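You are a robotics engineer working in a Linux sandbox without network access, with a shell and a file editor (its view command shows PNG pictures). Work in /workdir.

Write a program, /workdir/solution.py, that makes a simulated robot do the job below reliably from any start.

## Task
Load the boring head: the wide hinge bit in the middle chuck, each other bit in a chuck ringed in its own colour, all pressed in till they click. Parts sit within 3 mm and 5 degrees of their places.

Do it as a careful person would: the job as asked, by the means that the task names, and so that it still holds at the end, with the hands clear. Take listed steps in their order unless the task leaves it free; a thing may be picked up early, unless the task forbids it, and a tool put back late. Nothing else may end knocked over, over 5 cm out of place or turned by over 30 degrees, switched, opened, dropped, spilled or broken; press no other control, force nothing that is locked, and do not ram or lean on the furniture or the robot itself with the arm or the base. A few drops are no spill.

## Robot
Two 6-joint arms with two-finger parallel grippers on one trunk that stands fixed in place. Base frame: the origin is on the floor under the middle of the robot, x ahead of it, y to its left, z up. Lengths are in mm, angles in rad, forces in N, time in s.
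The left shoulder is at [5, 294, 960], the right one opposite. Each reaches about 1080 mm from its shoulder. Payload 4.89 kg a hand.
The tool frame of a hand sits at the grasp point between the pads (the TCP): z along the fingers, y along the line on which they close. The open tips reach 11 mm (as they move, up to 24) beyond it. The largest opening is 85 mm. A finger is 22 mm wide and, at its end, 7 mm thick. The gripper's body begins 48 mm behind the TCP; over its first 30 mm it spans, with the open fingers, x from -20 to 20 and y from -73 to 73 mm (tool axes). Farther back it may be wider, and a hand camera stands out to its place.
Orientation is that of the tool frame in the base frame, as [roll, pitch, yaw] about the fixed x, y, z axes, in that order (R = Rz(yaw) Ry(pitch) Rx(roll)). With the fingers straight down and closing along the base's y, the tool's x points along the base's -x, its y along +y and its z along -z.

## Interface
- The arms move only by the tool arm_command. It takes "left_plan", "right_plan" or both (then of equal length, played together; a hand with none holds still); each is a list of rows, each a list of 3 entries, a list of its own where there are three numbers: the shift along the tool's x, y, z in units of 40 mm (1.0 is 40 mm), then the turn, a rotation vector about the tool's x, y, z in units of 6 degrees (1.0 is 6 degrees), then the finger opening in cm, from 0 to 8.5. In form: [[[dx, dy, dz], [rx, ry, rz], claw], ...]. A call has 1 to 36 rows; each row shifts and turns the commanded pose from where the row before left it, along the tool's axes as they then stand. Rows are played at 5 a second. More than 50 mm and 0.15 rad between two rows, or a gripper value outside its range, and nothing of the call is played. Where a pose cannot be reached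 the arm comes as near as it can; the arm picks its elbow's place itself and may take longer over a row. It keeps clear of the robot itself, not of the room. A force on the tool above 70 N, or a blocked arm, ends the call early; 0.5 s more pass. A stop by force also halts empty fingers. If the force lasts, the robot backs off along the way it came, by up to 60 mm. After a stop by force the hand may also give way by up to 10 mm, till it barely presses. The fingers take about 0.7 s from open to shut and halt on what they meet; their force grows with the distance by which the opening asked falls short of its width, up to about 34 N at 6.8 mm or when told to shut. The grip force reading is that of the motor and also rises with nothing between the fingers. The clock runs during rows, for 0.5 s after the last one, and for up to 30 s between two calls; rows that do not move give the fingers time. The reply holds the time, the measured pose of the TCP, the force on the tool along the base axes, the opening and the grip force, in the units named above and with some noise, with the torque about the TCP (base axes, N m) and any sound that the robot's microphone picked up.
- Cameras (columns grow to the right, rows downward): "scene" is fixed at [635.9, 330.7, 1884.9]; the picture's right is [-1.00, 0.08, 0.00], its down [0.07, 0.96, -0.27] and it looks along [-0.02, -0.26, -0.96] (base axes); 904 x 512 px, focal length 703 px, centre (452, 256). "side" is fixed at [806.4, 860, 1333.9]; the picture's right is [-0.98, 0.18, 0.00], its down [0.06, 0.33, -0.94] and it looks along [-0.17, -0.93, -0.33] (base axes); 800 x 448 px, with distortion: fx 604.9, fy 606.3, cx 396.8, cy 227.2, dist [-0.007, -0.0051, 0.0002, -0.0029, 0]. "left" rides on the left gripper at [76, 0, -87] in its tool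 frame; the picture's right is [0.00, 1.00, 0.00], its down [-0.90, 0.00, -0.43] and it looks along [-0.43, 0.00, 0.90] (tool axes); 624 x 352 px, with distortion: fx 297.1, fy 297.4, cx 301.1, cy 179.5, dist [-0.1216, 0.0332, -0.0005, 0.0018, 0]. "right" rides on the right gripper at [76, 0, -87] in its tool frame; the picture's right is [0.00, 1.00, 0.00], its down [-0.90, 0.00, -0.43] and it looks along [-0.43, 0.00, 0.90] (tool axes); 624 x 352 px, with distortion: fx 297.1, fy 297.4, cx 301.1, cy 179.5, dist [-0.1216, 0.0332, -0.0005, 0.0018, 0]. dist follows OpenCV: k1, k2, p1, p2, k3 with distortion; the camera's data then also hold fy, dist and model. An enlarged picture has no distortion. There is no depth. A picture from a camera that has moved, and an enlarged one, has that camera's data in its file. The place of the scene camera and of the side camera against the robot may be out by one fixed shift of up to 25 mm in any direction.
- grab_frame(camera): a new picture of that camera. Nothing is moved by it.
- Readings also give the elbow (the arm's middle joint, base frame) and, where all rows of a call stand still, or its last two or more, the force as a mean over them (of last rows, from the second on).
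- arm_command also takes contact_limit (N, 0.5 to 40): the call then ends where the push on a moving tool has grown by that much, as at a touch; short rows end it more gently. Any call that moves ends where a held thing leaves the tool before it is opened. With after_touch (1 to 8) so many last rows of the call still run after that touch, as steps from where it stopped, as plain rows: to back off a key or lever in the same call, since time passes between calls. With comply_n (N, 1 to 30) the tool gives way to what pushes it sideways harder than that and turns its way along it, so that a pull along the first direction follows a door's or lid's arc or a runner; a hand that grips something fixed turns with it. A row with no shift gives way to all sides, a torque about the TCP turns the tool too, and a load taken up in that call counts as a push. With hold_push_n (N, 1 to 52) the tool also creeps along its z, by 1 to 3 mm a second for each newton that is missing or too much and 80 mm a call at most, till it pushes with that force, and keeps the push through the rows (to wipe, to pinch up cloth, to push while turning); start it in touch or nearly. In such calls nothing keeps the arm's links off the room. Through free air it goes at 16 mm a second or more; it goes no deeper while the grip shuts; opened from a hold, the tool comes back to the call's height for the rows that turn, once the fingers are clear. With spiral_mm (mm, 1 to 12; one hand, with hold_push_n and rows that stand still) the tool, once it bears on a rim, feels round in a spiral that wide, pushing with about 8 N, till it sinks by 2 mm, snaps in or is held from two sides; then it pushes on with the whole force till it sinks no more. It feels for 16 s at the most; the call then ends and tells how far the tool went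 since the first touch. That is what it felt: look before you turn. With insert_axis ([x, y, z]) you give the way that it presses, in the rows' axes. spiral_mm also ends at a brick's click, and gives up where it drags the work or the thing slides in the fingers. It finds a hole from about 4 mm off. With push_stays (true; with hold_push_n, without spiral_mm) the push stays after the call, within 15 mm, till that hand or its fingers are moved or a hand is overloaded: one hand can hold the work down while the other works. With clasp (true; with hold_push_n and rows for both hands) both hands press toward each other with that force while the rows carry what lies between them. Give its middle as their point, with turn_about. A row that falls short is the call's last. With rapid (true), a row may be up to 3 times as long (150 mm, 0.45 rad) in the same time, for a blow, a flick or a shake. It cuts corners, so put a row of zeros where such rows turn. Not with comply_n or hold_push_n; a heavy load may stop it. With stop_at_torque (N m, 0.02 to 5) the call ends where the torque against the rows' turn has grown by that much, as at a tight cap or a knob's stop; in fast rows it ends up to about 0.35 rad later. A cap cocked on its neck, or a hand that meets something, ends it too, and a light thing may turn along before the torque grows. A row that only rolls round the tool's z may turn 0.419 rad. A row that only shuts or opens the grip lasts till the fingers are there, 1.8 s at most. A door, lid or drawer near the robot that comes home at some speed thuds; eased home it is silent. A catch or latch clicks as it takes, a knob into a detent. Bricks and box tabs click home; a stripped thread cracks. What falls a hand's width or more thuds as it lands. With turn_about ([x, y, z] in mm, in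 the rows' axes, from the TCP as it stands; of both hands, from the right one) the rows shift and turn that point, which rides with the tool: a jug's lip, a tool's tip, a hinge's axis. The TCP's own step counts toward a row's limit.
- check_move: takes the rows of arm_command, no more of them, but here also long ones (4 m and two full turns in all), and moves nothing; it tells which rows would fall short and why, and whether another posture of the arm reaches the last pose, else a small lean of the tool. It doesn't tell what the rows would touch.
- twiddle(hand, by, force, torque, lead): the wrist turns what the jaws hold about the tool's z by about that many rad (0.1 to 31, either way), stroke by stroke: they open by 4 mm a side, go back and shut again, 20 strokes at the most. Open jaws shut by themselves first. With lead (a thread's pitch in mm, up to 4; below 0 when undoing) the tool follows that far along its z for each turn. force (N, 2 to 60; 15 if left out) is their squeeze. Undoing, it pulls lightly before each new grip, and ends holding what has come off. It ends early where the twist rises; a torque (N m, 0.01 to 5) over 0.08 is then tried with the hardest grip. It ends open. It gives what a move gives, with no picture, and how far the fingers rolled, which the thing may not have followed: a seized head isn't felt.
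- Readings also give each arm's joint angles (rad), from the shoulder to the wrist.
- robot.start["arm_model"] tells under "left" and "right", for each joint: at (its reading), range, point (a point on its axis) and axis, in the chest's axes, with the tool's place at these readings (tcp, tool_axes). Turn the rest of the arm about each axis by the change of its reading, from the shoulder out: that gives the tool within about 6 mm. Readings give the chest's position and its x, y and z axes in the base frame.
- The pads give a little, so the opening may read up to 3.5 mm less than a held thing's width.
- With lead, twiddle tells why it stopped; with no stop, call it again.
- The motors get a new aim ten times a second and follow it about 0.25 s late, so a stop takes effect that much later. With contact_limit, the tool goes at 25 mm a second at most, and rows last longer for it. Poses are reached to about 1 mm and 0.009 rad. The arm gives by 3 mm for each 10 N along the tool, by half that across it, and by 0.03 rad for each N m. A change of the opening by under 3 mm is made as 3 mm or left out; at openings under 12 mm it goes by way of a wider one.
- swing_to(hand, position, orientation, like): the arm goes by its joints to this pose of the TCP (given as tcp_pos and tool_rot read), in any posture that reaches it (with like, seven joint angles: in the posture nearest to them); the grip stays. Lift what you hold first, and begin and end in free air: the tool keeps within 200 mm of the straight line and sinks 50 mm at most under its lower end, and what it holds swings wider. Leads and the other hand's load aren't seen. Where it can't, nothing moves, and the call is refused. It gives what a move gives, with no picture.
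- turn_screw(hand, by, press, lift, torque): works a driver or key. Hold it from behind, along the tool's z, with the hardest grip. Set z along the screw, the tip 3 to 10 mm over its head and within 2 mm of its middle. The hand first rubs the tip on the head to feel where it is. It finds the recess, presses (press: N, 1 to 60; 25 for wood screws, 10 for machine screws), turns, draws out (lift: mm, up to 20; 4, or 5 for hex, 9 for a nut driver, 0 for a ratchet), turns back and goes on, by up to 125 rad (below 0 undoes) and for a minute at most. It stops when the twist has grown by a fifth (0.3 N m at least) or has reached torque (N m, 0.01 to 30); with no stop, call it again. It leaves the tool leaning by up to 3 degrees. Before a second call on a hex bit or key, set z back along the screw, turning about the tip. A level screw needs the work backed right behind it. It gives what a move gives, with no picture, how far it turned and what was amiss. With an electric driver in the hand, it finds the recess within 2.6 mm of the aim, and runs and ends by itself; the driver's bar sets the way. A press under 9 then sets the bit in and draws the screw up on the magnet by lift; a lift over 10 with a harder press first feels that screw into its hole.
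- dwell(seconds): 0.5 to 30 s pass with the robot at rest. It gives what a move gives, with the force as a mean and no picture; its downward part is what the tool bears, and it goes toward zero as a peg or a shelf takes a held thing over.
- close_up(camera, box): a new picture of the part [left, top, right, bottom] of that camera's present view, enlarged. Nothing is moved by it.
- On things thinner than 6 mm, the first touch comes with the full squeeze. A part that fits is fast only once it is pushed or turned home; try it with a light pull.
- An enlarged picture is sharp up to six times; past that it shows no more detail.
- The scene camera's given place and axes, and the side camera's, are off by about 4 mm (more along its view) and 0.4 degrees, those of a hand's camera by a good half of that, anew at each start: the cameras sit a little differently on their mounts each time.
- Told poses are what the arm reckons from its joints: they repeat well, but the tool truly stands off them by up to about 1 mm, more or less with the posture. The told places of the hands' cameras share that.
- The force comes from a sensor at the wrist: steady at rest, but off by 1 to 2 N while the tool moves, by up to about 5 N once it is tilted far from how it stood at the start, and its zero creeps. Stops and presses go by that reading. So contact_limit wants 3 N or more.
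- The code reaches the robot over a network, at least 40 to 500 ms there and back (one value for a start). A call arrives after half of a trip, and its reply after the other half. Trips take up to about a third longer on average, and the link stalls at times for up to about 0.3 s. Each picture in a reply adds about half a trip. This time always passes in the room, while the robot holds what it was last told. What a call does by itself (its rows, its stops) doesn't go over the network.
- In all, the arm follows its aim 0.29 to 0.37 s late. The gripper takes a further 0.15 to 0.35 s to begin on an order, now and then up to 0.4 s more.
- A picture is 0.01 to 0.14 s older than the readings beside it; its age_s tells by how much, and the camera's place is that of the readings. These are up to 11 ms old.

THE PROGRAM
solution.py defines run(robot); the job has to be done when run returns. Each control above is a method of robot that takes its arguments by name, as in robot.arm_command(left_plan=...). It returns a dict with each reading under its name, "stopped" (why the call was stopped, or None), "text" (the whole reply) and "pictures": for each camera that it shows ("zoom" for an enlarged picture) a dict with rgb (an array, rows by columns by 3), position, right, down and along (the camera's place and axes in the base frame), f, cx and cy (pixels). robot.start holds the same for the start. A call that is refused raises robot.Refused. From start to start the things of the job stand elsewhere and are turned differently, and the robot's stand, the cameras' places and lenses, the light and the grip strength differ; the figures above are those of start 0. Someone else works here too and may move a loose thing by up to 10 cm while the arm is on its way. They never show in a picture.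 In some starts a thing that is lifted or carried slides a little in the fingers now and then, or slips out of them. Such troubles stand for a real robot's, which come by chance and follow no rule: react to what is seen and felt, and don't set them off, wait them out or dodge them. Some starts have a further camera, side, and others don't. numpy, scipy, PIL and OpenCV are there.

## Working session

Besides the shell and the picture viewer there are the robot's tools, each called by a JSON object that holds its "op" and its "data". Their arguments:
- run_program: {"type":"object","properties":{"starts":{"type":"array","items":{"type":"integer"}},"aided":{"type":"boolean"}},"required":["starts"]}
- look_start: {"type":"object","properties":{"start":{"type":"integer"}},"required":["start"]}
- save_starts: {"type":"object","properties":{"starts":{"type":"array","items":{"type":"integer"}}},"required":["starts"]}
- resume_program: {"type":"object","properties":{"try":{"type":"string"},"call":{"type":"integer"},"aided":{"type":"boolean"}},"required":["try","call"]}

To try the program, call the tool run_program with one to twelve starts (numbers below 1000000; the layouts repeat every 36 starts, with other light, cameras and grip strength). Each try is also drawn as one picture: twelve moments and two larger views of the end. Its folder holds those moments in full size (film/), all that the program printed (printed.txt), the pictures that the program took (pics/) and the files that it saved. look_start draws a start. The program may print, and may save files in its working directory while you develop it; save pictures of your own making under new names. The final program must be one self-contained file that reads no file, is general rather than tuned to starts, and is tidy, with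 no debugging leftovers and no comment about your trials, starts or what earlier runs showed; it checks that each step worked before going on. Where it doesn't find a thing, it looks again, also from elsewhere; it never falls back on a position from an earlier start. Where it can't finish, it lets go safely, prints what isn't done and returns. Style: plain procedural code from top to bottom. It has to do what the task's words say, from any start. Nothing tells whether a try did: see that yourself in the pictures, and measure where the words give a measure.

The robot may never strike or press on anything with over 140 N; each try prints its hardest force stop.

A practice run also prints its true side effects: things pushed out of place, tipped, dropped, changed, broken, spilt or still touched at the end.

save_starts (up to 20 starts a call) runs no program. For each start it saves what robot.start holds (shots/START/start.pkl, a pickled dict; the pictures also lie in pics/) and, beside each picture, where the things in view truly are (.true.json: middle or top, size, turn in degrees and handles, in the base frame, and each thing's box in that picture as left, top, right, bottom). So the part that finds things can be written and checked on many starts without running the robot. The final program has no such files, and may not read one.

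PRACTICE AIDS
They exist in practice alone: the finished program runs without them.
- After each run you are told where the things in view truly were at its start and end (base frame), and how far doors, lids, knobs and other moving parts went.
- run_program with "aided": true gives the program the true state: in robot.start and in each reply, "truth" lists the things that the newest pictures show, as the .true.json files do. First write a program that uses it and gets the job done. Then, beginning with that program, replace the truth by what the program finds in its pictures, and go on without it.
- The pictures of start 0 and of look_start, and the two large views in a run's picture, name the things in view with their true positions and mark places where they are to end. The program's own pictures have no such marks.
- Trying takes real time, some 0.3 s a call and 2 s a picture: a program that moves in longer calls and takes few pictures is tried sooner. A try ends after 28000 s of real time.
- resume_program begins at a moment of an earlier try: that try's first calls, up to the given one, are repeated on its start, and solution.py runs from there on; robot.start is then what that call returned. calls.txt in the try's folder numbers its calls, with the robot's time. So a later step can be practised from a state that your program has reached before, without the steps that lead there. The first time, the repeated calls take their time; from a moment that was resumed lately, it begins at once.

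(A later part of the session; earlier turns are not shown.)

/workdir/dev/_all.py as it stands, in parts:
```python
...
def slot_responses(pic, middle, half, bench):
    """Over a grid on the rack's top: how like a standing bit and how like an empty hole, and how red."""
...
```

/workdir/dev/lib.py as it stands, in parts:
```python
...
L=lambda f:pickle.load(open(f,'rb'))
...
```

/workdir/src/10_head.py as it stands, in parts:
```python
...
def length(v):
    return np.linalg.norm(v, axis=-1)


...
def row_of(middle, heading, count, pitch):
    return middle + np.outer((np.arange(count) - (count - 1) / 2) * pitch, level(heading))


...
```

{"op": "run_program", "data": {"starts": [2,3], "aided": true}}

```text
start 2: the program ran to its end; ended at 872 s after 492 calls; force stops 0; side effects: none; picture: runs/013_start2/film.png
truly, at the start (base frame, mm): red dowel bit middle [691.0, 67.0, 949.0], turned -45.0 degrees; black dowel bit middle [594.0, -31.0, 949.0], turned -45.0 degrees; red dowel bit middle [659.0, 34.0, 949.0], turned -45.0 degrees; hinge bit middle [856.0, 154.0, 912.0], turned -95.0 degrees; red dowel bit middle [562.0, -64.0, 949.0], turned -45.0 degrees; black dowel bit middle [723.0, 100.0, 949.0], turned -45.0 degrees; red dowel bit middle [626.0, 2.0, 949.0], turned -45.0 degrees; bit block middle [659.0, 34.0, 915.0], turned -135.0 degrees; bench dog middle [790.0, -265.0, 898.0], turned -45.0 degrees
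truly, at the end (base frame, mm): red dowel bit middle [682.0, -111.0, 1007.0], turned 0.0 degrees; black dowel bit middle [795.0, 3.0, 1007.0], turned -33.0 degrees; red dowel bit middle [727.0, -65.0, 1007.0], turned -50.0 degrees; hinge bit middle [745.0, -59.0, 1006.0], turned -174.0 degrees; red dowel bit middle [817.0, 25.0, 1007.0], turned -44.0 degrees; black dowel bit middle [704.0, -88.0, 1007.0], turned 52.0 degrees; red dowel bit middle [773.0, -19.0, 1007.0], turned -34.0 degrees
7.7 -95.6] tilt 0
   fit #476 hinge share 0.31 foot [1036.7  120.7  904. ] moved [-0.4  2.3 -0.1] turned 2.2 head -62 slope 9.4 TRUTH red d err [238.   61.6 -96.5] tilt 0
   fit #477 hinge share 0.22 foot [1052.1   18.3  901.8] moved [-3.1 -1.  -2.3] turned 2.4 head 160 slope 12.2 TRUTH red d err [199.    6.4 -96.8] tilt 0
   #478 t851 r rows 12 at [ 695.3 -202.9 1125.7] az8/t5 err [0.2 0.4 0.9] F [-0.6  0.7  0.4] w 85.1/0  
   lying [(0.77, array([816. , -29.6, 904.2])), (0.72, array([913.5, -13.3, 904.2])), (0.72, array([ 721.1, -110.8,  904.2])), (0.72, array([663.2, -67.1, 904.2]))]
   fit #480 hinge share 0.11 foot [817.9 -27.1 905.4] moved [2.  2.5 1.2] turned 5.0 head 1 slope 9.1 TRUTH red d err [ 39.7 -51.3 -95.4] tilt 0
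   fit #481 hinge share 0.14 foot [914.1 -10.6 903.4] moved [ 0.6  2.7 -0.8] turned 2.7 head -166 slope 12.3 TRUTH red d err [ 59.8 -45.  -95.2] tilt 0
   fit #482 hinge share 0.21 foot [ 716.1 -108.1  904.4] moved [-5.   2.7  0.3] turned 0.5 head -150 slope 10.5 TRUTH red d err [  0.8 -16.7 -95.4] tilt 1
   fit #483 hinge share 0.16 foot [663.2 -68.8 903.4] moved [ 0.  -1.7 -0.8] turned 5.9 head -102 slope 11.2 TRUTH red d err [-26.8   4.5 -96. ] tilt 1
   #484 t858 r rows 19 at [ 400.9 -449.9 1259.2] az-90/t0 err [ 0.8 -0.5 -0.8] F [-0.9 -0.4  0.4] w 85.1/0  
   #485 t863 l rows 22 at [ 808.4  208.3 1117.9] az-6/t15 err [-0.8 -1.7  0.8] F [0.9 0.2 0.1] w 85.1/0  
   lying [(0.75, array([995. ,  43.8, 904.2])), (0.74, array([971.3, 101.4, 904.2])), (0.72, array([783.3,  27. , 904.2])), (0.71, array([958.3,  75.5, 904.2]))]
   fit #487 hinge share 0.06 foot [996.5  43.9 904. ] moved [ 1.5  0.1 -0.1] turned 0.7 head -18 slope 11.2 TRUTH red d err [216.1   6.7 -95.3] tilt 0
   fit #488 hinge share 0.13 foot [967.   98.9 904. ] moved [-4.2 -2.5 -0.2] turned 7.6 head -46 slope 11.3 TRUTH red d err [176.7  46.  -95.4] tilt 0
   fit #489 hinge share 0.19 foot [782.9  23.3 905.1] moved [-0.4 -3.7  1. ] turned 4.5 head 35 slope 10.4 TRUTH red d err [ -2.2  20.2 -94.8] tilt 0
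   fit #490 hinge share 0.11 foot [963.3  74.2 905.4] moved [ 5.  -1.3  1.3] turned 3.1 head 9 slope 11.4 TRUTH red d err [184.3  55.3 -93.8] tilt 0
Trouble: no hinge bit is to be seen
   #491 t867 l rows 4 at [ 797.   209.3 1161.7] az-6/t15 err [ 0.1 -0.1  0.3] F [ 0.9  0.2 -0.9] w 85.1/0  
   #492 t872 l rows 21 at [ 399.3  448.8 1258.5] az-141/t0 err [-0.8 -0.6 -1.5] F [ 0.7 -0.5 -0.3] w 85.1/0  
Not done: no bit has clicked into chucks [3].
END calls 492 real 1103

start 3: the program ran to its end; ended at 456 s after 223 calls; force stops 0; side effects: none; picture: runs/013_start3/film.png
truly, at the start (base frame, mm): red dowel bit middle [711.0, 113.0, 949.0], turned -43.0 degrees; black dowel bit middle [616.0, 12.0, 949.0], turned -43.0 degrees; red dowel bit middle [679.0, 79.0, 949.0], turned -43.0 degrees; hinge bit middle [816.0, 210.0, 912.0], turned 174.0 degrees; red dowel bit middle [585.0, -22.0, 949.0], turned -43.0 degrees; black dowel bit middle [742.0, 146.0, 949.0], turned -43.0 degrees; red dowel bit middle [648.0, 45.0, 949.0], turned -43.0 degrees; bit block middle [679.0, 79.0, 915.0], turned -133.0 degrees; bench dog middle [720.0, -265.0, 898.0], turned -45.0 degrees
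truly, at the end (base frame, mm): red dowel bit middle [611.0, -110.0, 1007.0], turned 7.0 degrees; black dowel bit middle [724.0, 3.0, 1007.0], turned -33.0 degrees; red dowel bit middle [656.0, -65.0, 1007.0], turned -50.0 degrees; hinge bit middle [679.0, -42.0, 1006.0], turned -121.0 degrees; red dowel bit middle [747.0, 25.0, 1007.0], turned -43.0 degrees; black dowel bit middle [633.0, -88.0, 1007.0], turned 50.0 degrees; red dowel bit middle [701.0, -20.0, 1007.0], turned -37.0 degrees
0.9] w 34.7/38  
   #201 t416 l rows 2 at [ 672.6  -47.8 1070.4] az35/t40 err [ 0.2 -0.3 -0.2] F [1.2 1.  0.1] w 34.7/38  
   #202 t417 l rows 0 at [ 672.6  -47.8 1070.4] az35/t40 err  F [ 1.1  0.5 -0.1] w 34.7/38  
   #203 t419 l rows 1 at [ 672.5  -47.7 1067.3] az35/t40 err [-0.1  0.1  0.4] F [0.8 1.1 0. ] w 34.7/38  
   #204 t420 l rows 1 at [ 672.7  -47.5 1063.9] az35/t40 err [0.3 0.  0.1] F [ 0.4  1.5 -0.5] w 34.7/37  
   #205 t422 l rows 1 at [ 672.3  -47.1 1061.2] az35/t40 err [-0.2  0.1  0.8] F [1.1 1.1 3. ] w 34.3/38  
   #206 t424 l rows 1 at [ 672.1  -47.3 1057.2] az35/t40 err [-0.2 -0.4 -0.5] F [1.3 0.7 2.4] w 34.3/38  
   #207 t426 l rows 1 at [ 672.2  -47.  1055.7] az35/t40 err [0.  0.2 0.1] F [0.9 1.  3. ] w 34.3/38  
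   #208 t427 l rows 1 at [ 672.2  -46.9 1055.7] az35/t40 err [ 0.2  0.  -0.9] F [1.  0.3 1.5] w 34.3/38  
   #209 t429 l rows 0 at [ 672.3  -46.9 1055.8] az34/t40 err  F [1.1 0.5 0.2] w 49.3/0  
   #210 t431 l rows 5 at [ 672.2  -46.9 1090.5] az34/t40 err [-0.1  0.   0. ] F [ 1.   0.9 -0.1] w 49.3/0  
   #211 t434 l rows 0 at [ 672.2  -47.  1090.5] az34/t40 err  F [1.1 0.9 0. ] w 13.3/0  
   #212 t435 l rows 2 at [ 672.2  -47.3 1082.8] az35/t40 err [-0.4  0.1  0.3] F [1.1 1.  0.7] w 13.3/0  
   #213 t436 l rows 0 at [ 672.2  -47.3 1082.8] az35/t40 err  F [1.1 0.8 0.8] w 13.3/0  
   #214 t438 l rows 1 at [ 672.1  -47.3 1078.5] az35/t40 err [-0.1  0.  -0.8] F [1.2 0.6 0.5] w 13.3/0  
   #215 t440 l rows 1 at [ 672.   -47.8 1076.8] az35/t40 err [-0.1 -0.4  1.8] F [1.1 0.  3.8] w 13.6/0  
   #216 t441 l rows 1 at [ 671.8  -47.9 1075.9] az34/t40 err [-0.2  0.1  2.6] F [0.9 0.6 8.2] w 13.6/0  
   #217 t443 l rows 1 at [ 671.3  -48.2 1074.8] az34/t41 err [-0.4 -0.2  2.4] F [ 1.2  0.6 12.8] w 13.6/0  
   #218 t445 l rows 1 at [ 671.7  -47.7 1070.1] az34/t40 err [ 0.4  0.6 -1.2] F [ 1.8 -0.1 10.5] w 13.6/0  heard: snap
   #219 t446 l rows 1 at [ 671.8  -47.7 1070.2] az35/t40 err [ 0.6 -0.  -4.7] F [2.5 0.4 3.2] w 13.6/0  
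   #220 t448 l rows 3 at [ 672.6  -46.9 1088.1] az35/t40 err [-0.   0.5 -0.4] F [ 0.8  0.7 -0.3] w 13.3/0  
   #221 t450 l rows 3 at [ 656.6  -58.5 1110.8] az35/t40 err [-0.1 -0.6 -0.2] F [ 1.2  0.9 -0.4] w 59.5/0  
   fit #222 hinge share 0.67 foot [679.  -42.1 966.4] moved [ 0.1  0.8 -0. ] turned 0.0 head 0 slope 90.0 TRUTH hinge err [ 0.  -0.1 -0.3] tilt 0
   #223 t456 l rows 25 at [ 398.5  448.3 1260.1] az-90/t0 err [-1.5 -1.1  0. ] F [ 0.  -0.2 -0.4] w 59.5/0  
All the bits have clicked in.
END calls 223 real 529
```

```bash
cd /workdir; awk '/LOAD 3/{c++} c==1' runs/013_start2/printed.txt | cut -c1-230 | head -90
```

```text
LOAD 3 call 167 real 372
   #168 t314 l rows 27 at [ 399.5  448.5 1260.1] az39/t0 err [-0.6 -0.9  0.1] F [ 0.7 -0.6 -0.2] w 22.4/0  
   rack #170 [656.6  31.7 929.5] 44.83 share 0.14 xxxxxxx []
   #171 t322 l rows 23 at [ 660.5   30.8 1124.4] az-19/t5 err [-0.4  0.7 -0.4] F [ 0.2  0.5 -0.4] w 84.8/0  
   rack #173 [660.6  33.3 929.5] 45.23 share 0.78 ooooooo [[659.0, 34.0, 915.0]]
RACK (array([660.6,  33.3, 929.5]), np.float64(0.7893601829689367)) []
   #174 t328 l rows 23 at [ 401.9  450.2 1260.4] az-61/t0 err [1.8 0.8 0.4] F [ 0.5 -0.6  0. ] w 84.8/0  
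   lying [(0.89, array([894.2, 135.1, 904.2])), (0.74, array([1027.2, -122.8,  904.2])), (0.74, array([1042.6,  -99.9,  904.2])), (0.74, array([821.2, 173.7, 904.2]))]
   fit #176 hinge share 0.78 foot [891.4 138.2 903.9] moved [-2.8  3.1 -0.3] turned 0.4 head 156 slope 10.5 TRUTH hinge err [ 0.2  0.2 -1. ] tilt 80
PLAN left w35 axis [-0.8  0.  -0.6] pick az-29/t30 -6.2 total -10.8 
   #177 t339 l rows 31 at [ 773.9  198.7 1021.9] az-29/t30 err [ 0.1  1.7 -2.2] F [1.  0.8 0. ] w 73.9/0  
   lying [(0.94, array([897.9, 139.9, 904.2]))]
   fit #178 hinge share 0.72 foot [893.  137.2 905.8] moved [ 1.6 -1.   1.9] turned 0.3 head 156 slope 10.2 TRUTH hinge err [ 1.8 -0.8  0.8] tilt 80
   fit #178 hinge share 0.72 foot [893.2 137.2 906. ] moved [-4.7 -2.7  1.8] turned 6.3 head 156 slope 9.9 TRUTH hinge err [ 1.9 -0.8  0.7] tilt 80
   #179 t342 l rows 8 at [802.9 180.2 969.6] az-29/t30 err [-0.3 -0.3  0.6] F [0.9 1.3 0.1] w 48.8/0  
   #180 t345 l rows 8 at [822.5 169.7 929.7] az-29/t30 err [-0.3  0.1 -0.3] F [1.7 0.6 0.3] w 48.8/0 contact_limit 
   #181 t347 l rows 0 at [822.5 169.8 929.9] az-29/t30 err  F [1.6 0.7 0.4] w 34.7/40  
   #182 t348 l rows 3 at [822.8 169.8 949.7] az-29/t30 err [ 0.3  0.  -0.2] F [ 1.   1.  -1.9] w 34.7/40  
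   #184 t358 l rows 37 at [ 741.2  -46.7 1087.9] az29/t50 err [-0.6  1.   0.8] F [ 1.8 -0.9  0.3] w 34.7/40  
   fit #185 hinge share 0.56 foot [ 749.8  -42.4 1009.2] moved [-0.1  0.2  2. ] turned 0.6 head 28 slope 89.9 TRUTH hinge err [-0.2 -0.4  1.5] tilt 0
   fit #185 hinge share 0.68 foot [ 751.9  -41.1 1008.1] moved [2.1 1.5 0.9] turned 0.7 head 20 slope 89.6 TRUTH hinge err [2.2 1.  0.4] tilt 0
   #186 t360 l rows 6 at [ 739.8  -49.7 1079. ] az35/t50 err [0.1 0.2 0.8] F [ 1.8 -1.3  0.1] w 34.7/40  
   #187 t361 l rows 2 at [ 740.3  -49.2 1068.6] az36/t50 err [ 0.6  0.7 -0.6] F [ 1.5 -0.8 -0.3] w 34.7/40  
   #188 t363 l rows 0 at [ 740.3  -49.2 1068.7] az36/t50 err  F [ 1.3 -0.7 -0.1] w 34.7/40  
   #189 t364 l rows 1 at [ 740.1  -50.3 1067. ] az36/t50 err [-0.2 -1.1  1.8] F [ 1.6 -0.1  4. ] w 34.7/40  
   #190 t366 l rows 1 at [ 739.9  -50.3 1067. ] az36/t50 err [-0.3 -0.2  3.5] F [ 2.2 -0.3 10.5] w 34.7/40  
   #191 t367 l rows 1 at [ 738.8  -51.4 1067.1] az36/t50 err [-0.6  0.2 -5.2] F [ 1.2 -1.1  2. ] w 34.7/40  
   #192 t384 l rows 0 at [ 740.8  -56.5 1066.2] az36/t51 err  F [3.  0.9 8.4] w 34.7/40 hold_push_n,spiral_mm,insert_axis the left tool went since the first touch: [2.0, -4.9, -0.9]
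   #193 t386 l rows 2 at [ 740.3  -57.3 1077.3] az35/t50 err [-0.5 -0.8 -3.9] F [ 2.  -1.4 -0.4] w 34.7/39  
   #194 t387 l rows 6 at [ 739.7  -49.7 1086.2] az36/t50 err [-0.   0.2  0. ] F [ 2.  -1.7 -0.3] w 34.7/40  
   fit #195 hinge share 0.61 foot [ 749.7  -42.2 1007.4] moved [-0.1  0.2  0.9] turned 0.2 head -45 slope 89.5 TRUTH hinge err [2.9 0.6 0.7] tilt 1
   fit #195 hinge share 0.63 foot [ 748.9  -43.  1007.3] moved [-1.  -0.6  0.8] turned 0.9 head 17 slope 88.9 TRUTH hinge err [2.6 0.2 0.5] tilt 1
   #196 t390 l rows 6 at [ 739.9  -50.6 1077.6] az35/t50 err [ 0.1 -0.6  0.3] F [ 1.9 -0.9 -0.4] w 34.7/40  
   #197 t391 l rows 2 at [ 740.1  -49.3 1068.2] az35/t50 err [ 0.3  0.7 -0.1] F [ 1.1 -1.3  0.4] w 34.7/40  
   #198 t392 l rows 0 at [ 740.   -49.3 1068.3] az35/t50 err  F [ 1.1 -0.9  0.7] w 34.7/40  
   #199 t394 l rows 1 at [ 739.4  -49.3 1066.1] az36/t50 err [-0.6  0.   1.3] F [ 3.2 -0.8  4. ] w 34.7/40  
   #200 t396 l rows 1 at [ 739.5  -49.4 1066.1] az36/t50 err [-0.5 -0.1  3.5] F [ 0.7 -1.  11.1] w 34.7/40  
   #201 t397 l rows 1 at [ 739.6  -49.3 1066.1] az36/t50 err [ 1.2  0.2 -4.8] F [ 2.6 -0.9  2.3] w 34.7/39  
   #202 t414 l rows 0 at [ 743.5  -53.  1065.3] az36/t51 err  F [3.6 1.1 6.8] w 34.7/40 hold_push_n,spiral_mm,insert_axis the left tool went since the first touch: [4.0, -3.9, -0.7]
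   #203 t415 l rows 2 at [ 742.9  -53.9 1077.1] az36/t50 err [-0.6 -0.9 -3.2] F [ 1.8 -0.8 -0.7] w 34.7/40  
   #204 t417 l rows 6 at [ 739.4  -49.8 1085. ] az35/t50 err [-0.4  0.2 -0.3] F [ 1.5 -1.4 -0.4] w 34.7/40  
   fit #205 hinge share 0.48 foot [ 749.7  -43.2 1008. ] moved [-0.   0.   1.9] turned 0.2 head 44 slope 89.7 TRUTH hinge err [4.8 2.9 1.3] tilt 5
   fit #205 hinge share 0.61 foot [ 744.8  -47.  1007.3] moved [-4.9 -3.7  1.2] turned 5.4 head 38 slope 84.3 TRUTH hinge err [2.9 1.4 0.4] tilt 5
   #206 t420 l rows 6 at [ 738.6  -50.6 1075.6] az36/t56 err [-0.2 -0.1  0.4] F [ 1.9 -1.6  0.4] w 34.7/40  
   #207 t421 l rows 2 at [ 739.2  -50.6 1066.3] az36/t56 err [ 0.4 -0.1  0.1] F [ 1.8 -1.1  0.6] w 34.7/40  
   #208 t422 l rows 0 at [ 739.2  -50.5 1066.3] az36/t56 err  F [ 1.9 -1.1  0.4] w 34.7/40  
   #209 t424 l rows 1 at [ 739.1  -50.5 1064.6] az36/t56 err [-0.1  0.   1.8] F [ 2.1 -0.8  4.7] w 34.7/40  
   #210 t425 l rows 1 at [ 738.7  -50.5 1064.6] az36/t56 err [-0.5 -0.1  3.5] F [ 2.3 -1.  10.9] w 34.7/40  
   #211 t426 l rows 1 at [ 738.9  -50.5 1064.6] az36/t56 err [ 0.8  0.1 -5.3] F [ 2.2 -1.4  1.9] w 34.7/40  
   #212 t444 l rows 0 at [ 740.1  -55.1 1063.8] az36/t56 err  F [4.6 0.3 8.4] w 33.9/40 hold_push_n,spiral_mm,insert_axis the left tool went since the first touch: [1.4, -4.7, -0.8]
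   #213 t445 l rows 2 at [ 739.2  -56.6 1075.1] az36/t56 err [-0.9 -1.5 -3.7] F [ 2.  -1.5  0.3] w 33.9/40  
   #214 t447 l rows 6 at [ 739.2  -50.8 1083.1] az35/t55 err [ 0.4 -0.3 -0.1] F [ 2.  -1.1 -0.2] w 33.9/40  
   fit #215 hinge share 0.46 foot [ 750.4  -43.4 1007.8] moved [-0.1  0.2  1.5] turned 0.0 head 52 slope 89.7 TRUTH hinge err [5.5 3.8 2.1] tilt 5
   fit #215 hinge share 0.53 foot [ 746.   -46.6 1006.8] moved [-4.5 -3.   0.5] turned 3.8 head 37 slope 85.9 TRUTH hinge err [3.2 2.  1. ] tilt 5
   fit #215 hinge share 0.44 foot [ 761.9  -35.6 1009.6] moved [-0.  -0.2  1.8] turned 0.8 head -146 slope 79.0 TRUTH hinge err [10.7  7.3  3.1] tilt 5
   fit #215 hinge share 0.51 foot [ 738.4  -52.3 1007.9] moved [-0.7 -0.5  0. ] turned 0.2 head 37 slope 77.7 TRUTH hinge err [ 0.  -0.3  1.3] tilt 5
   fit #215 hinge share 0.40 foot [ 775.3  -25.3 1013.5] moved [2.6 2.1 1.4] turned 0.4 head -145 slope 65.8 TRUTH hinge err [17.2 12.3  4.3] tilt 5
   fit #215 hinge share 0.47 foot [ 729.8  -59.1 1010.8] moved [ 1.7  0.6 -1.5] turned 2.7 head 38 slope 68.3 TRUTH hinge err [-3.7 -3.2  2.3] tilt 5
   fit #215 hinge share 0.26 foot [ 782.1  -20.6 1017.9] moved [-0.6 -0.4 -1.2] turned 2.5 head -144 slope 56.8 TRUTH hinge err [19.6 13.8  5.7] tilt 5
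   fit #215 hinge share 0.36 foot [ 719.1  -66.3 1017.9] moved [ 0.9  0.5 -1.6] turned 1.6 head 36 slope 55.3 TRUTH hinge err [-7.9 -6.   5.2] tilt 5
   #216 t450 l rows 7 at [ 740.5  -51.6 1073.4] az46/t56 err [ 0.1  0.9 -0.3] F [ 1.9 -2.   0.4] w 33.9/40  
   #217 t452 l rows 2 at [ 739.6  -52.7 1065.2] az46/t56 err [-0.8 -0.2  0.5] F [ 1.4 -1.5  0.9] w 33.9/40  
   #218 t453 l rows 0 at [ 739.7  -52.6 1065.2] az46/t56 err  F [ 1.4 -1.8  0.9] w 33.9/40  
   #219 t454 l rows 1 at [ 739.7  -52.8 1063.8] az46/t56 err [ 0.  -0.2  2.1] F [ 1.4 -1.7  4.6] w 33.9/40  
   #220 t456 l rows 1 at [ 739.6  -52.9 1063.8] az46/t56 err [-0.1 -0.1  3.5] F [ 0.  -1.2 12.4] w 33.9/39  
   #221 t457 l rows 1 at [ 739.7  -53.9 1063.8] az46/t56 err [ 0.2 -0.7 -5.6] F [ 1.6 -1.6  1.5] w 33.9/40  
   #222 t463 l rows 0 at [ 738.9  -57.9 1044.3] az46/t56 err  F [ 1.9 -2.4  2.4] w 33.6/40 hold_push_n,spiral_mm,insert_axis the left tool went since the first touch: [-0.6, -4.3, -19.4] | stopped in row 5 (left hand): it sank and
   #223 t465 l rows 0 at [ 738.9  -57.9 1044.3] az46/t56 err  F [ 1.9 -2.   1.7] w 48.8/0  
   #224 t468 l rows 6 at [ 739.   -58.2 1087.4] az46/t56 err [ 0.1 -0.3 -0.1] F [ 1.4 -2.1  1.4] w 48.8/0  
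   #225 t470 l rows 0 at [ 739.   -58.2 1087.4] az46/t56 err  F [ 1.1 -1.8  1.4] w 12.8/0  
   #226 t471 l rows 2 at [ 740.6  -53.4 1079.5] az46/t56 err [ 0.1 -0.6 -0. ] F [ 1.2 -1.8  1.7] w 12.8/0  
   #227 t472 l rows 0 at [ 740.6  -53.4 1079.5] az46/t56 err  F [ 1.3 -1.6  1.8] w 12.8/0  
   #228 t474 l rows 1 at [ 740.7  -53.4 1075.9] az46/t56 err [ 0.1  0.  -0.1] F [ 1.4 -1.5  1.7] w 12.8/0  
   #229 t475 l rows 1 at [ 740.6  -53.4 1072.7] az46/t56 err [-0.1 -0.   0.3] F [ 1.1 -1.4  1.6] w 12.8/0  
   #230 t477 l rows 1 at [ 740.6  -53.5 1068.6] az46/t56 err [ 0.1 -0.2 -0.6] F [ 1.5 -2.   1.6] w 12.8/0  
   #231 t478 l rows 1 at [ 740.4  -53.3 1068. ] az46/t56 err [-0.3  0.3  2.9] F [ 0.9 -0.9  6.3] w 12.8/0  
   #232 t480 l rows 1 at [ 740.1  -52.9 1067.8] az45/t56 err [-0.2  0.2  3.3] F [ 1.7 -1.1 12.7] w 12.8/0  
   #233 t481 l rows 1 at [ 740.2  -52.2 1067.6] az45/t56 err [-0.   0.5  3.3] F [ 1.8 -0.3 17.7] w 12.8/1  
   #234 t483 l rows 1 at [ 740.3  -51.6 1067.2] az45/t57 err [-0.1  0.2  3.1] F [ 3.   0.9 24.2] w 12.8/0  
   #235 t484 l rows 1 at [ 741.7  -50.2 1066.8] az45/t57 err [0.9 0.6 3.1] F [ 3.8  2.5 29.6] w 12.8/0  
   #236 t486 l rows 1 at [ 742.6  -48.6 1066.3] az45/t57 err [0.1 0.4 3. ] F [ 6.   4.4 35.3] w 12.8/1  
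   #237 t487 l rows 1 at [ 743.4  -47.6 1066. ] az45/t58 err [-0.6 -0.5  3.2] F [ 5.1  4.1 41.2] w 12.8/1  
   #238 t489 l rows 4 at [ 744.2  -47.6 1067. ] az46/t56 err [  0.9  -1.6 -20.5] F [ 1.7 -1.8  4.3] w 12.8/0  
   #239 t491 l rows 3 at [ 740.4  -52.4 1083.7] az46/t56 err [-0.1  0.4 -1.8] F [ 1.5 -1.6  0.9] w 12.8/0  
   #240 t492 l rows 1 at [ 740.4  -53.4 1079.3] az46/t56 err [-0.1 -0.6 -0.2] F [ 1.1 -1.5  1.5] w 12.8/0  
   #241 t493 l rows 0 at [ 740.4  -53.3 1079.4] az46/t56 err  F [ 0.9 -1.7  1.4] w 12.8/0  
   #242 t495 l rows 1 at [ 740.4  -53.3 1076.5] az46/t56 err [0.  0.  0.6] F [ 2.  -1.8  1.9] w 12.8/0  
   #243 t496 l rows 1 at [ 740.6  -53.3 1073.2] az46/t56 err [-0.1  0.   0.2] F [ 1.8 -1.4  1.6] w 12.8/0  
   #244 t498 l rows 1 at [ 741.8  -53.1 1069.1] az46/t56 err [ 0.9  0.1 -0.6] F [ 1.5 -1.5  2.1] w 12.8/0  
   #245 t499 l rows 1 at [ 741.3  -52.3 1067.7] az46/t56 err [-0.7  0.7  2.1] F [ 1.5 -1.2  5.8] w 12.8/0  
```

```bash
cd /workdir; awk '/LOAD 4/{exit} {print}' runs/013_start3/printed.txt | cut -c1-200 | tail -n 62
```

```text
   fingers #10 [-0.6  0.3  4.2] 0.90
   head #11 [678.6 -43.1 986.7] 45.09 share 0.86
HEAD (array([678.9, -42.9, 986.4]), np.float64(0.7878692776554722)) ['red', 'black', 'red', 'hinge', 'red', 'black', 'red'] {'scene': array([  4. , -12.2, -17.8]), 'right': array([-0.6,  0.3,  4.2]), 
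LOAD 6 call 11 real 34
   #12 t32 r rows 22 at [ 400.3 -450.  1258.8] az90/t0 err [ 0.3 -0.6 -1.3] F [ 0.4  0.2 -0.1] w 85.3/0  
   rack #14 [679.9  78.7 929.4] 46.73 share 0.63 xxxxxxx []
RACK (array([679.9,  78.7, 929.4]), np.float64(0.815652165559423)) [('red', array([585.3, -21.8, 909.4])), ('black', array([616.8,  11.7, 909.4])), ('red', array([648.4,  45.2, 909.4])), ('red', array
PLAN right w8 axis [-0.5  0.  -0.9] pick az25/t30 -2.7 total -5.5 
   #15 t41 r rows 22 at [ 553.7  -36.6 1024.1] az25/t30 err [-0.5 -0.4 -0.3] F [0.2 0.1 0. ] w 47.3/0  
   fit #16 red share 0.69 foot [585.9 -21.5 909.4] moved [0.6 0.3 0. ] turned 0.0 head 0 slope 90.0 TRUTH red d err [ 0.9  0.5 -0.3] tilt 0
   #17 t44 r rows 6 at [ 559.2  -33.8 1016.3] az25/t30 err [ 0.2  0.2 -0.2] F [ 0.4 -0.1  0.1] w 22.1/0  
   #18 t47 r rows 8 at [579.8 -24.2 977.9] az25/t30 err [0.4 0.3 0.3] F [-0.3 -0.2  0.3] w 22.1/0 contact_limit 
   #19 t49 r rows 0 at [579.8 -24.2 977.9] az25/t30 err  F [-0.2 -0.2  0.1] w 7.1/38  
   #20 t50 r rows 4 at [ 579.6  -24.4 1008. ] az25/t30 err [-0.2 -0.2  0.1] F [-0.1  0.6 -1.1] w 7.1/38  
   #21 t54 r rows 12 at [ 740.4   22.8 1075.1] az25/t30 err [-0.1  0.4  0.2] F [-0.2  0.3 -0.3] w 7.1/38  
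   fit #22 red share 0.75 foot [ 746.5   25.6 1007.1] moved [-0.1  0.1  0.4] turned 0.0 head -65 slope 90.0 TRUTH red d err [ 0.5  0.6 -0.6] tilt 0
   fit #22 red share 0.77 foot [ 745.6   25.2 1007.3] moved [-0.9 -0.3  0.7] turned 1.1 head 25 slope 88.9 TRUTH red d err [ 0.3  0.6 -0.4] tilt 0
   #23 t56 r rows 6 at [ 740.4   22.6 1066.3] az25/t30 err [-0.2  0.3 -0.2] F [ 0.2 -0.1 -0.2] w 7.1/38  
   #24 t58 r rows 2 at [ 740.5   22.6 1057.3] az25/t30 err [-0.1  0.3 -0.2] F [-0.4  0.  -0.1] w 7.1/38  
   #25 t59 r rows 0 at [ 740.5   22.6 1057.3] az25/t30 err  F [-0.2  0.   0. ] w 7.1/38  
   #26 t61 r rows 1 at [ 740.7   22.7 1054.1] az25/t30 err [0.2 0.1 0.3] F [0.8 0.  0.3] w 7.1/38  
   #27 t62 r rows 1 at [ 741.    22.6 1050.6] az25/t30 err [ 0.  -0.1  0. ] F [ 0.8  0.7 -0.3] w 7.1/38  
   #28 t64 r rows 1 at [ 741.3   22.7 1048.5] az25/t30 err [ 0.  -0.1  1.4] F [1.1 0.7 2.6] w 7.1/38  
   #29 t66 r rows 1 at [ 741.5   22.8 1044.5] az25/t30 err [-0.2 -0.1 -0.5] F [1.4 0.1 2.4] w 7.1/38  
   #30 t68 r rows 1 at [ 741.4   22.4 1042.2] az26/t30 err [-0.6 -0.4 -0.3] F [-0.8  2.   3. ] w 7.1/38  
   #31 t69 r rows 1 at [ 741.3   22.6 1042.2] az26/t30 err [ 0.5  0.9 -0.9] F [0.  1.  0.8] w 7.1/38  
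   #32 t70 r rows 1 at [ 741.3   22.5 1041.3] az25/t30 err [-0.1 -0.4  2.6] F [-0.7  0.7  4.6] w 7.1/37  
   #33 t72 r rows 1 at [ 741.3   22.5 1040.2] az25/t30 err [ 0.1 -0.2  2.4] F [-1.1  0.3  8.6] w 7.1/38  
   #34 t74 r rows 1 at [ 741.1   22.6 1039.6] az25/t31 err [0.1 0.  2.9] F [-0.7  0.  12.4] w 7.1/38  
   #35 t75 r rows 1 at [ 741.1   22.7 1034.8] az25/t31 err [ 0.1  0.1 -1.3] F [ 0.4  0.4 10.5] w 7.1/38  heard: snap
   #36 t77 r rows 2 at [ 741.5   22.8 1034.8] az25/t30 err [ 0.1  0.6 -6.6] F [1.  0.6 0.5] w 7.1/38  
   #37 t79 r rows 0 at [ 740.9   22.2 1034.8] az25/t30 err  F [ 0.2 -0.2  0.1] w 22.4/0  
   #38 t81 r rows 4 at [ 720.9   12.  1074. ] az25/t30 err [ 0.4 -0.5  0.3] F [ 0.4  0.2 -0.3] w 22.4/0  
   fit #39 red share 0.75 foot [746.9  25.3 967. ] moved [0.3 0.1 0.6] turned 0.0 head 0 slope 90.0 TRUTH red d err [-0.1  0.3 -0.7] tilt 0
LOAD 5 call 39 real 92
PLAN right w8 axis [-0.5  0.  -0.9] pick az25/t30 -2.7 total -5.6 
   #40 t84 r rows 10 at [ 585.7   -1.2 1024.4] az25/t30 err [-0.1  1.5 -0. ] F [0.2 0.5 0. ] w 47.3/0  
   fit #41 black share 0.72 foot [617.1  11.8 909.4] moved [0.3 0.  0. ] turned 0.0 head 0 slope 90.0 TRUTH black err [ 1.1 -0.2 -0.3] tilt 0
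   #42 t88 r rows 6 at [ 589.8   -1.  1016.6] az25/t30 err [-0.4 -0.2  0.1] F [-0.1  0.2  0.3] w 22.4/0  
   #43 t90 r rows 8 at [611.1   8.7 977. ] az25/t30 err [ 0.5 -0.  -0.6] F [0.5 0.2 0.6] w 22.4/0 contact_limit 
   #44 t93 r rows 0 at [611.    8.8 976.9] az25/t30 err  F [0.3 0.4 0.5] w 7.1/38  
   #45 t94 r rows 4 at [ 611.3    8.8 1007.7] az25/t30 err [0.3 0.  0.8] F [ 0.4  0.1 -0.9] w 7.1/38  
   #46 t97 r rows 10 at [ 718.9   -2.6 1073.4] az36/t30 err [ 0.2 -1.  -0.6] F [ 0.2  0.4 -0.4] w 7.1/37  
   fit #47 black share 0.74 foot [ 724.1    2.  1006.3] moved [-0.   0.   0.4] turned 0.0 head -71 slope 89.6 TRUTH black err [ 0.2  0.7 -0.4] tilt 1
   fit #47 black share 0.77 foot [ 723.8    1.8 1006.3] moved [-0.4 -0.1  0.4] turned 0.9 head -4 slope 89.0 TRUTH black err [ 0.4  0.8 -0.4] tilt 1
   #48 t100 r rows 6 at [ 719.1   -0.8 1066.2] az35/t30 err [0.4 0.9 0.6] F [0.2 0.3 0.1] w 7.1/38  
   #49 t101 r rows 2 at [ 718.7   -1.9 1055.8] az35/t30 err [-0.  -0.2 -0.8] F [ 0.4  0.3 -0.1] w 7.1/38  
   #50 t103 r rows 0 at [ 718.5   -1.7 1055.8] az35/t30 err  F [ 0.4  0.6 -0.1] w 7.1/38  
   #51 t104 r rows 1 at [ 718.8   -1.4 1053.1] az35/t30 err [0.3 0.3 0.8] F [0.7 1.5 1.5] w 7.1/38  
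   #52 t106 r rows 1 at [ 719.2   -1.2 1049. ] az35/t30 err [ 0.3 -0.1 -0.6] F [0.8 1.4 0.1] w 7.1/38  
   #53 t108 r rows 1 at [ 718.8   -1.  1047.2] az35/t30 err [-0.5 -0.   1.7] F [0.5 0.9 3.3] w 7.1/38  
   #54 t109 r rows 1 at [ 718.9   -1.  1043.1] az35/t30 err [ 0.1 -0.1 -0.6] F [1.1 0.7 1.9] w 7.1/38  
   #55 t111 r rows 1 at [ 718.9   -1.1 1041.4] az35/t30 err [-0.2 -0.1 -0.2] F [0.6 0.6 2.7] w 7.1/37  
   #56 t112 r rows 1 at [ 718.9   -1.  1041.5] az35/t30 err [ 0.1  0.1 -1. ] F [0.6 0.6 1.2] w 7.1/38  
   #57 t114 r rows 1 at [ 718.8   -1.  1040.6] az35/t30 err [-0.2  0.   2.6] F [0.5 0.1 4.7] w 7.1/38  
   #58 t116 r rows 1 at [ 718.6   -0.9 1039.6] az35/t30 err [-0.2  0.2  2.5] F [0.1 0.2 8.5] w 7.1/38  
   #59 t117 r rows 1 at [ 718.5   -1.2 1038.8] az35/t31 err [-0.  -0.2  2.7] F [-0.3 -0.5 12.6] w 7.1/37  
   #60 t119 r rows 1 at [ 718.4   -1.3 1033.8] az35/t31 err [ 0.1  0.2 -1.5] F [ 2.   1.7 11. ] w 7.1/38  heard: snap
   #61 t120 r rows 2 at [ 718.7   -1.2 1033.9] az35/t31 err [ 0.6 -0.2 -6.2] F [2.3 2.3 0.2] w 7.1/38  
   #62 t122 r rows 0 at [ 718.    -1.8 1033.9] az35/t30 err  F [0.4 0.5 0.2] w 22.4/0  
   #63 t124 r rows 4 at [ 699.3  -14.3 1072.8] az35/t30 err [-0.2  0.4 -0. ] F [-0.1  0.2  0.2] w 22.4/0  
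   fit #64 black share 0.66 foot [724.    2.3 967.3] moved [-0.  -0.1  0.8] turned 0.0 head 0 slope 90.0 TRUTH black err [ 0.  -0.7 -0.4] tilt 0
```

```bash
cd /workdir; for d in runs/010_* runs/013_*; do echo $d $(stat -c %y $d/p00[34].pkl | head -1 | cut -c12-19) $(stat -c %y $d/printed.txt | cut -c12-19); done
cat > dev/t15.py <<'E'
exec(open('/workdir/dev/lib.py').read())
import re
for d in sorted(glob.glob('runs/013_*')):
    txt=open(d+'/printed.txt').read()
    for m in list(re.finditer(r'rack #(\d+) \[([^\]]*)\] (\S+) share (\S+) (\w+)',txt))[:5]:
        n=int(m[1]); p=L(f'{d}/p{n:03d}.pkl'); p['rgb']=cv2.imdecode(p['rgb'],1); mid=np.array(m[2].split(),float)
        points, bit, hole, red = slot_responses(p, mid, 170, mid[2]-30)
        nears=[length(points-s)<5 for s in row_of(mid,np.radians(float(m[3])),7,46)]
        print(d,n,m[4],m[5],'bit',np.array([bit[k].max() for k in nears]),'hole',np.array([hole[k].max() for k in nears]))
C=L('dev/coarse.pkl')
for s in range(36):
    p=L(f'shots/{s}/start.pkl')['pictures']['scene']; h,r,off=C[s]
    points, bit, hole, red = slot_responses(p, r[1], 170, 900)
    nears=[length(points-x)<5 for x in row_of(r[1],r[2],7,46)]
    print(s,'bit',np.array([bit[k].max() for k in nears]),'hole',np.array([hole[k].max() for k in nears]))
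E
python3 dev/t15.py
```

```text
runs/010_start1 18:23:00 18:28:15
runs/010_start2 18:23:00 18:25:54
runs/010_start3 18:23:00 18:25:37
runs/010_start4 18:23:01 18:29:59
runs/013_start2 18:46:11 19:04:26
runs/013_start3 18:46:12 18:54:52
runs/013_start2 14 0.54 xxxxxxx bit [0.98 0.96 0.92 0.91 0.92 0.95 0.7 ] hole [0.44 0.44 0.33 0.43 0.5  0.51 1.  ]
runs/013_start2 117 0.22 xxxxxxx bit [0.61 0.63 0.7  0.74 0.92 0.95 0.72] hole [1.   1.   1.   1.   0.6  0.51 1.  ]
runs/013_start2 120 0.47 ooooxxo bit [0.38 0.45 0.53 0.48 0.92 0.84 0.31] hole [1.   1.   1.   1.   0.29 0.36 1.  ]
runs/013_start2 170 0.14 xxxxxxx bit [0.57 0.61 0.71 0.72 0.74 0.73 0.72] hole [1. 1. 1. 1. 1. 1. 1.]
runs/013_start2 173 0.78 ooooooo bit [0.39 0.44 0.53 0.48 0.41 0.36 0.31] hole [1. 1. 1. 1. 1. 1. 1.]
runs/013_start3 14 0.63 xxxxxxx bit [1.   0.96 0.8  0.68 0.73 0.8  0.79] hole [0.4  0.53 0.57 0.24 0.23 0.82 1.  ]
runs/013_start3 120 0.25 xxxxxxx bit [0.71 0.77 0.8  0.81 0.72 0.86 0.79] hole [1.   1.   1.   1.   0.23 0.64 1.  ]
runs/013_start3 123 0.49 ooooxxo bit [0.44 0.45 0.42 0.38 0.86 0.84 0.35] hole [1.   1.   1.   1.   0.53 0.34 1.  ]
runs/013_start3 174 0.16 xxxxxxx bit [0.71 0.78 0.8  0.81 0.82 0.8  0.8 ] hole [1. 1. 1. 1. 1. 1. 1.]
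runs/013_start3 177 0.87 ooooooo bit [0.44 0.44 0.42 0.38 0.32 0.27 0.35] hole [1. 1. 1. 1. 1. 1. 1.]
0 bit [0.88 0.9  0.89 0.89 0.91 0.97 0.45] hole [0.34 0.29 0.29 0.27 0.4  0.52 1.  ]
1 bit [0.99 0.98 0.95 0.95 0.94 0.95 0.35] hole [0.47 0.25 0.31 0.47 0.65 0.53 1.  ]
2 bit [0.96 0.97 0.85 0.87 0.93 0.93 0.64] hole [0.23 0.46 0.45 0.6  0.57 0.51 1.  ]
3 bit [0.99 0.94 0.83 0.69 0.66 0.78 0.72] hole [0.29 0.63 0.61 0.59 0.69 1.   1.  ]
4 bit [0.92 0.99 0.96 0.91 0.8  0.64 0.66] hole [0.33 0.2  0.3  0.53 0.6  1.   1.  ]
5 bit [0.84 0.75 0.52 0.6  0.61 0.82 0.57] hole [0.7  1.   0.48 0.66 0.63 0.92 1.  ]
6 bit [0.96 0.92 0.89 0.91 0.88 0.86 0.38] hole [0.35 0.28 0.41 0.61 0.61 0.59 1.  ]
7 bit [0.62 0.73 0.95 0.96 1.   1.   0.63] hole [0.64 0.95 0.45 0.46 0.29 0.32 1.  ]
8 bit [0.9  0.94 0.94 0.99 0.97 0.94 0.71] hole [0.48 0.04 0.13 0.3  0.25 0.71 1.  ]
9 bit [0.98 0.95 0.85 0.63 0.81 0.84 0.77] hole [0.18 0.31 0.39 0.6  0.49 1.   1.  ]
10 bit [0.84 0.75 0.76 0.85 0.93 0.98 0.6 ] hole [0.66 1.   0.86 0.64 0.74 0.46 1.  ]
11 bit [0.91 0.93 0.97 0.97 0.9  0.86 0.76] hole [0.58 0.01 0.25 0.14 0.34 1.   1.  ]
12 bit [1.   0.91 0.86 0.87 0.95 0.97 0.71] hole [0.45 0.98 0.72 0.81 0.74 0.58 1.  ]
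13 bit [0.84 0.72 0.67 0.7  0.83 0.91 0.62] hole [0.53 1.   0.48 0.64 0.66 0.65 1.  ]
14 bit [0.98 0.99 0.98 0.98 0.94 0.93 0.49] hole [0.22 0.33 0.19 0.29 0.29 0.12 1.  ]
15 bit [0.99 0.98 0.98 0.98 0.96 0.97 0.51] hole [0.25 0.29 0.47 0.53 0.55 0.73 1.  ]
16 bit [0.94 0.95 1.   0.99 0.98 0.91 0.67] hole [0.44 0.21 0.16 0.35 0.62 0.74 1.  ]
17 bit [0.96 0.97 0.99 0.98 0.91 0.86 0.66] hole [0.5  0.19 0.31 0.37 0.35 0.94 1.  ]
18 bit [1.   0.99 0.99 0.97 0.95 0.96 0.58] hole [0.21 0.78 0.57 0.64 0.57 0.52 1.  ]
19 bit [0.9  0.92 0.82 0.85 0.91 0.97 0.62] hole [0.43 0.69 0.56 0.52 0.63 0.55 1.  ]
20 bit [0.93 0.91 0.91 0.93 0.93 0.92 0.33] hole [0.6  0.25 0.42 0.54 0.64 0.65 1.  ]
21 bit [0.81 0.83 0.82 0.86 0.9  0.93 0.48] hole [0.85 0.69 0.45 0.43 0.16 0.23 1.  ]
22 bit [0.82 0.89 0.87 0.95 0.93 0.94 0.64] hole [0.81 0.83 0.46 0.18 0.18 0.33 1.  ]
23 bit [0.91 0.87 0.88 0.94 0.96 0.99 0.62] hole [0.56 0.78 0.62 0.37 0.37 0.56 1.  ]
24 bit [0.74 0.63 0.59 0.64 0.82 0.92 0.57] hole [0.55 1.   0.67 0.55 0.58 0.6  1.  ]
25 bit [0.91 0.93 0.97 0.97 0.92 0.84 0.75] hole [0.38 0.31 0.16 0.25 0.3  0.89 1.  ]
26 bit [0.89 0.96 1.   1.   0.97 0.95 0.43] hole [0.68 0.66 0.39 0.26 0.34 0.21 1.  ]
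27 bit [0.98 1.   0.97 0.94 0.93 0.94 0.43] hole [0.36 0.36 0.6  0.42 0.52 0.52 1.  ]
28 bit [1.   1.   0.99 0.97 0.96 0.96 0.44] hole [0.46 0.51 0.58 0.59 0.52 0.58 1.  ]
29 bit [0.96 0.89 0.77 0.67 0.78 0.88 0.68] hole [0.42 0.84 0.72 0.78 0.59 1.   1.  ]
30 bit [0.96 0.98 0.98 0.97 0.96 0.95 0.4 ] hole [0.28 0.48 0.34 0.23 0.19 0.22 1.  ]
31 bit [0.96 0.96 0.97 0.95 0.95 0.97 0.38] hole [0.36 0.28 0.58 0.68 0.66 0.65 1.  ]
32 bit [0.99 0.99 0.92 0.93 0.95 0.96 0.75] hole [0.26 0.29 0.56 0.31 0.66 0.42 1.  ]
33 bit [1.   0.99 0.98 0.95 0.97 0.93 0.47] hole [0.42 0.46 0.59 0.49 0.72 0.51 1.  ]
34 bit [1.   1.   1.   0.99 0.98 0.95 0.52] hole [0.49 0.41 0.39 0.43 0.54 0.56 1.  ]
35 bit [0.96 0.94 0.85 0.72 0.76 0.82 0.76] hole [0.19 0.6  0.7  0.74 1.   1.   1.  ]
```

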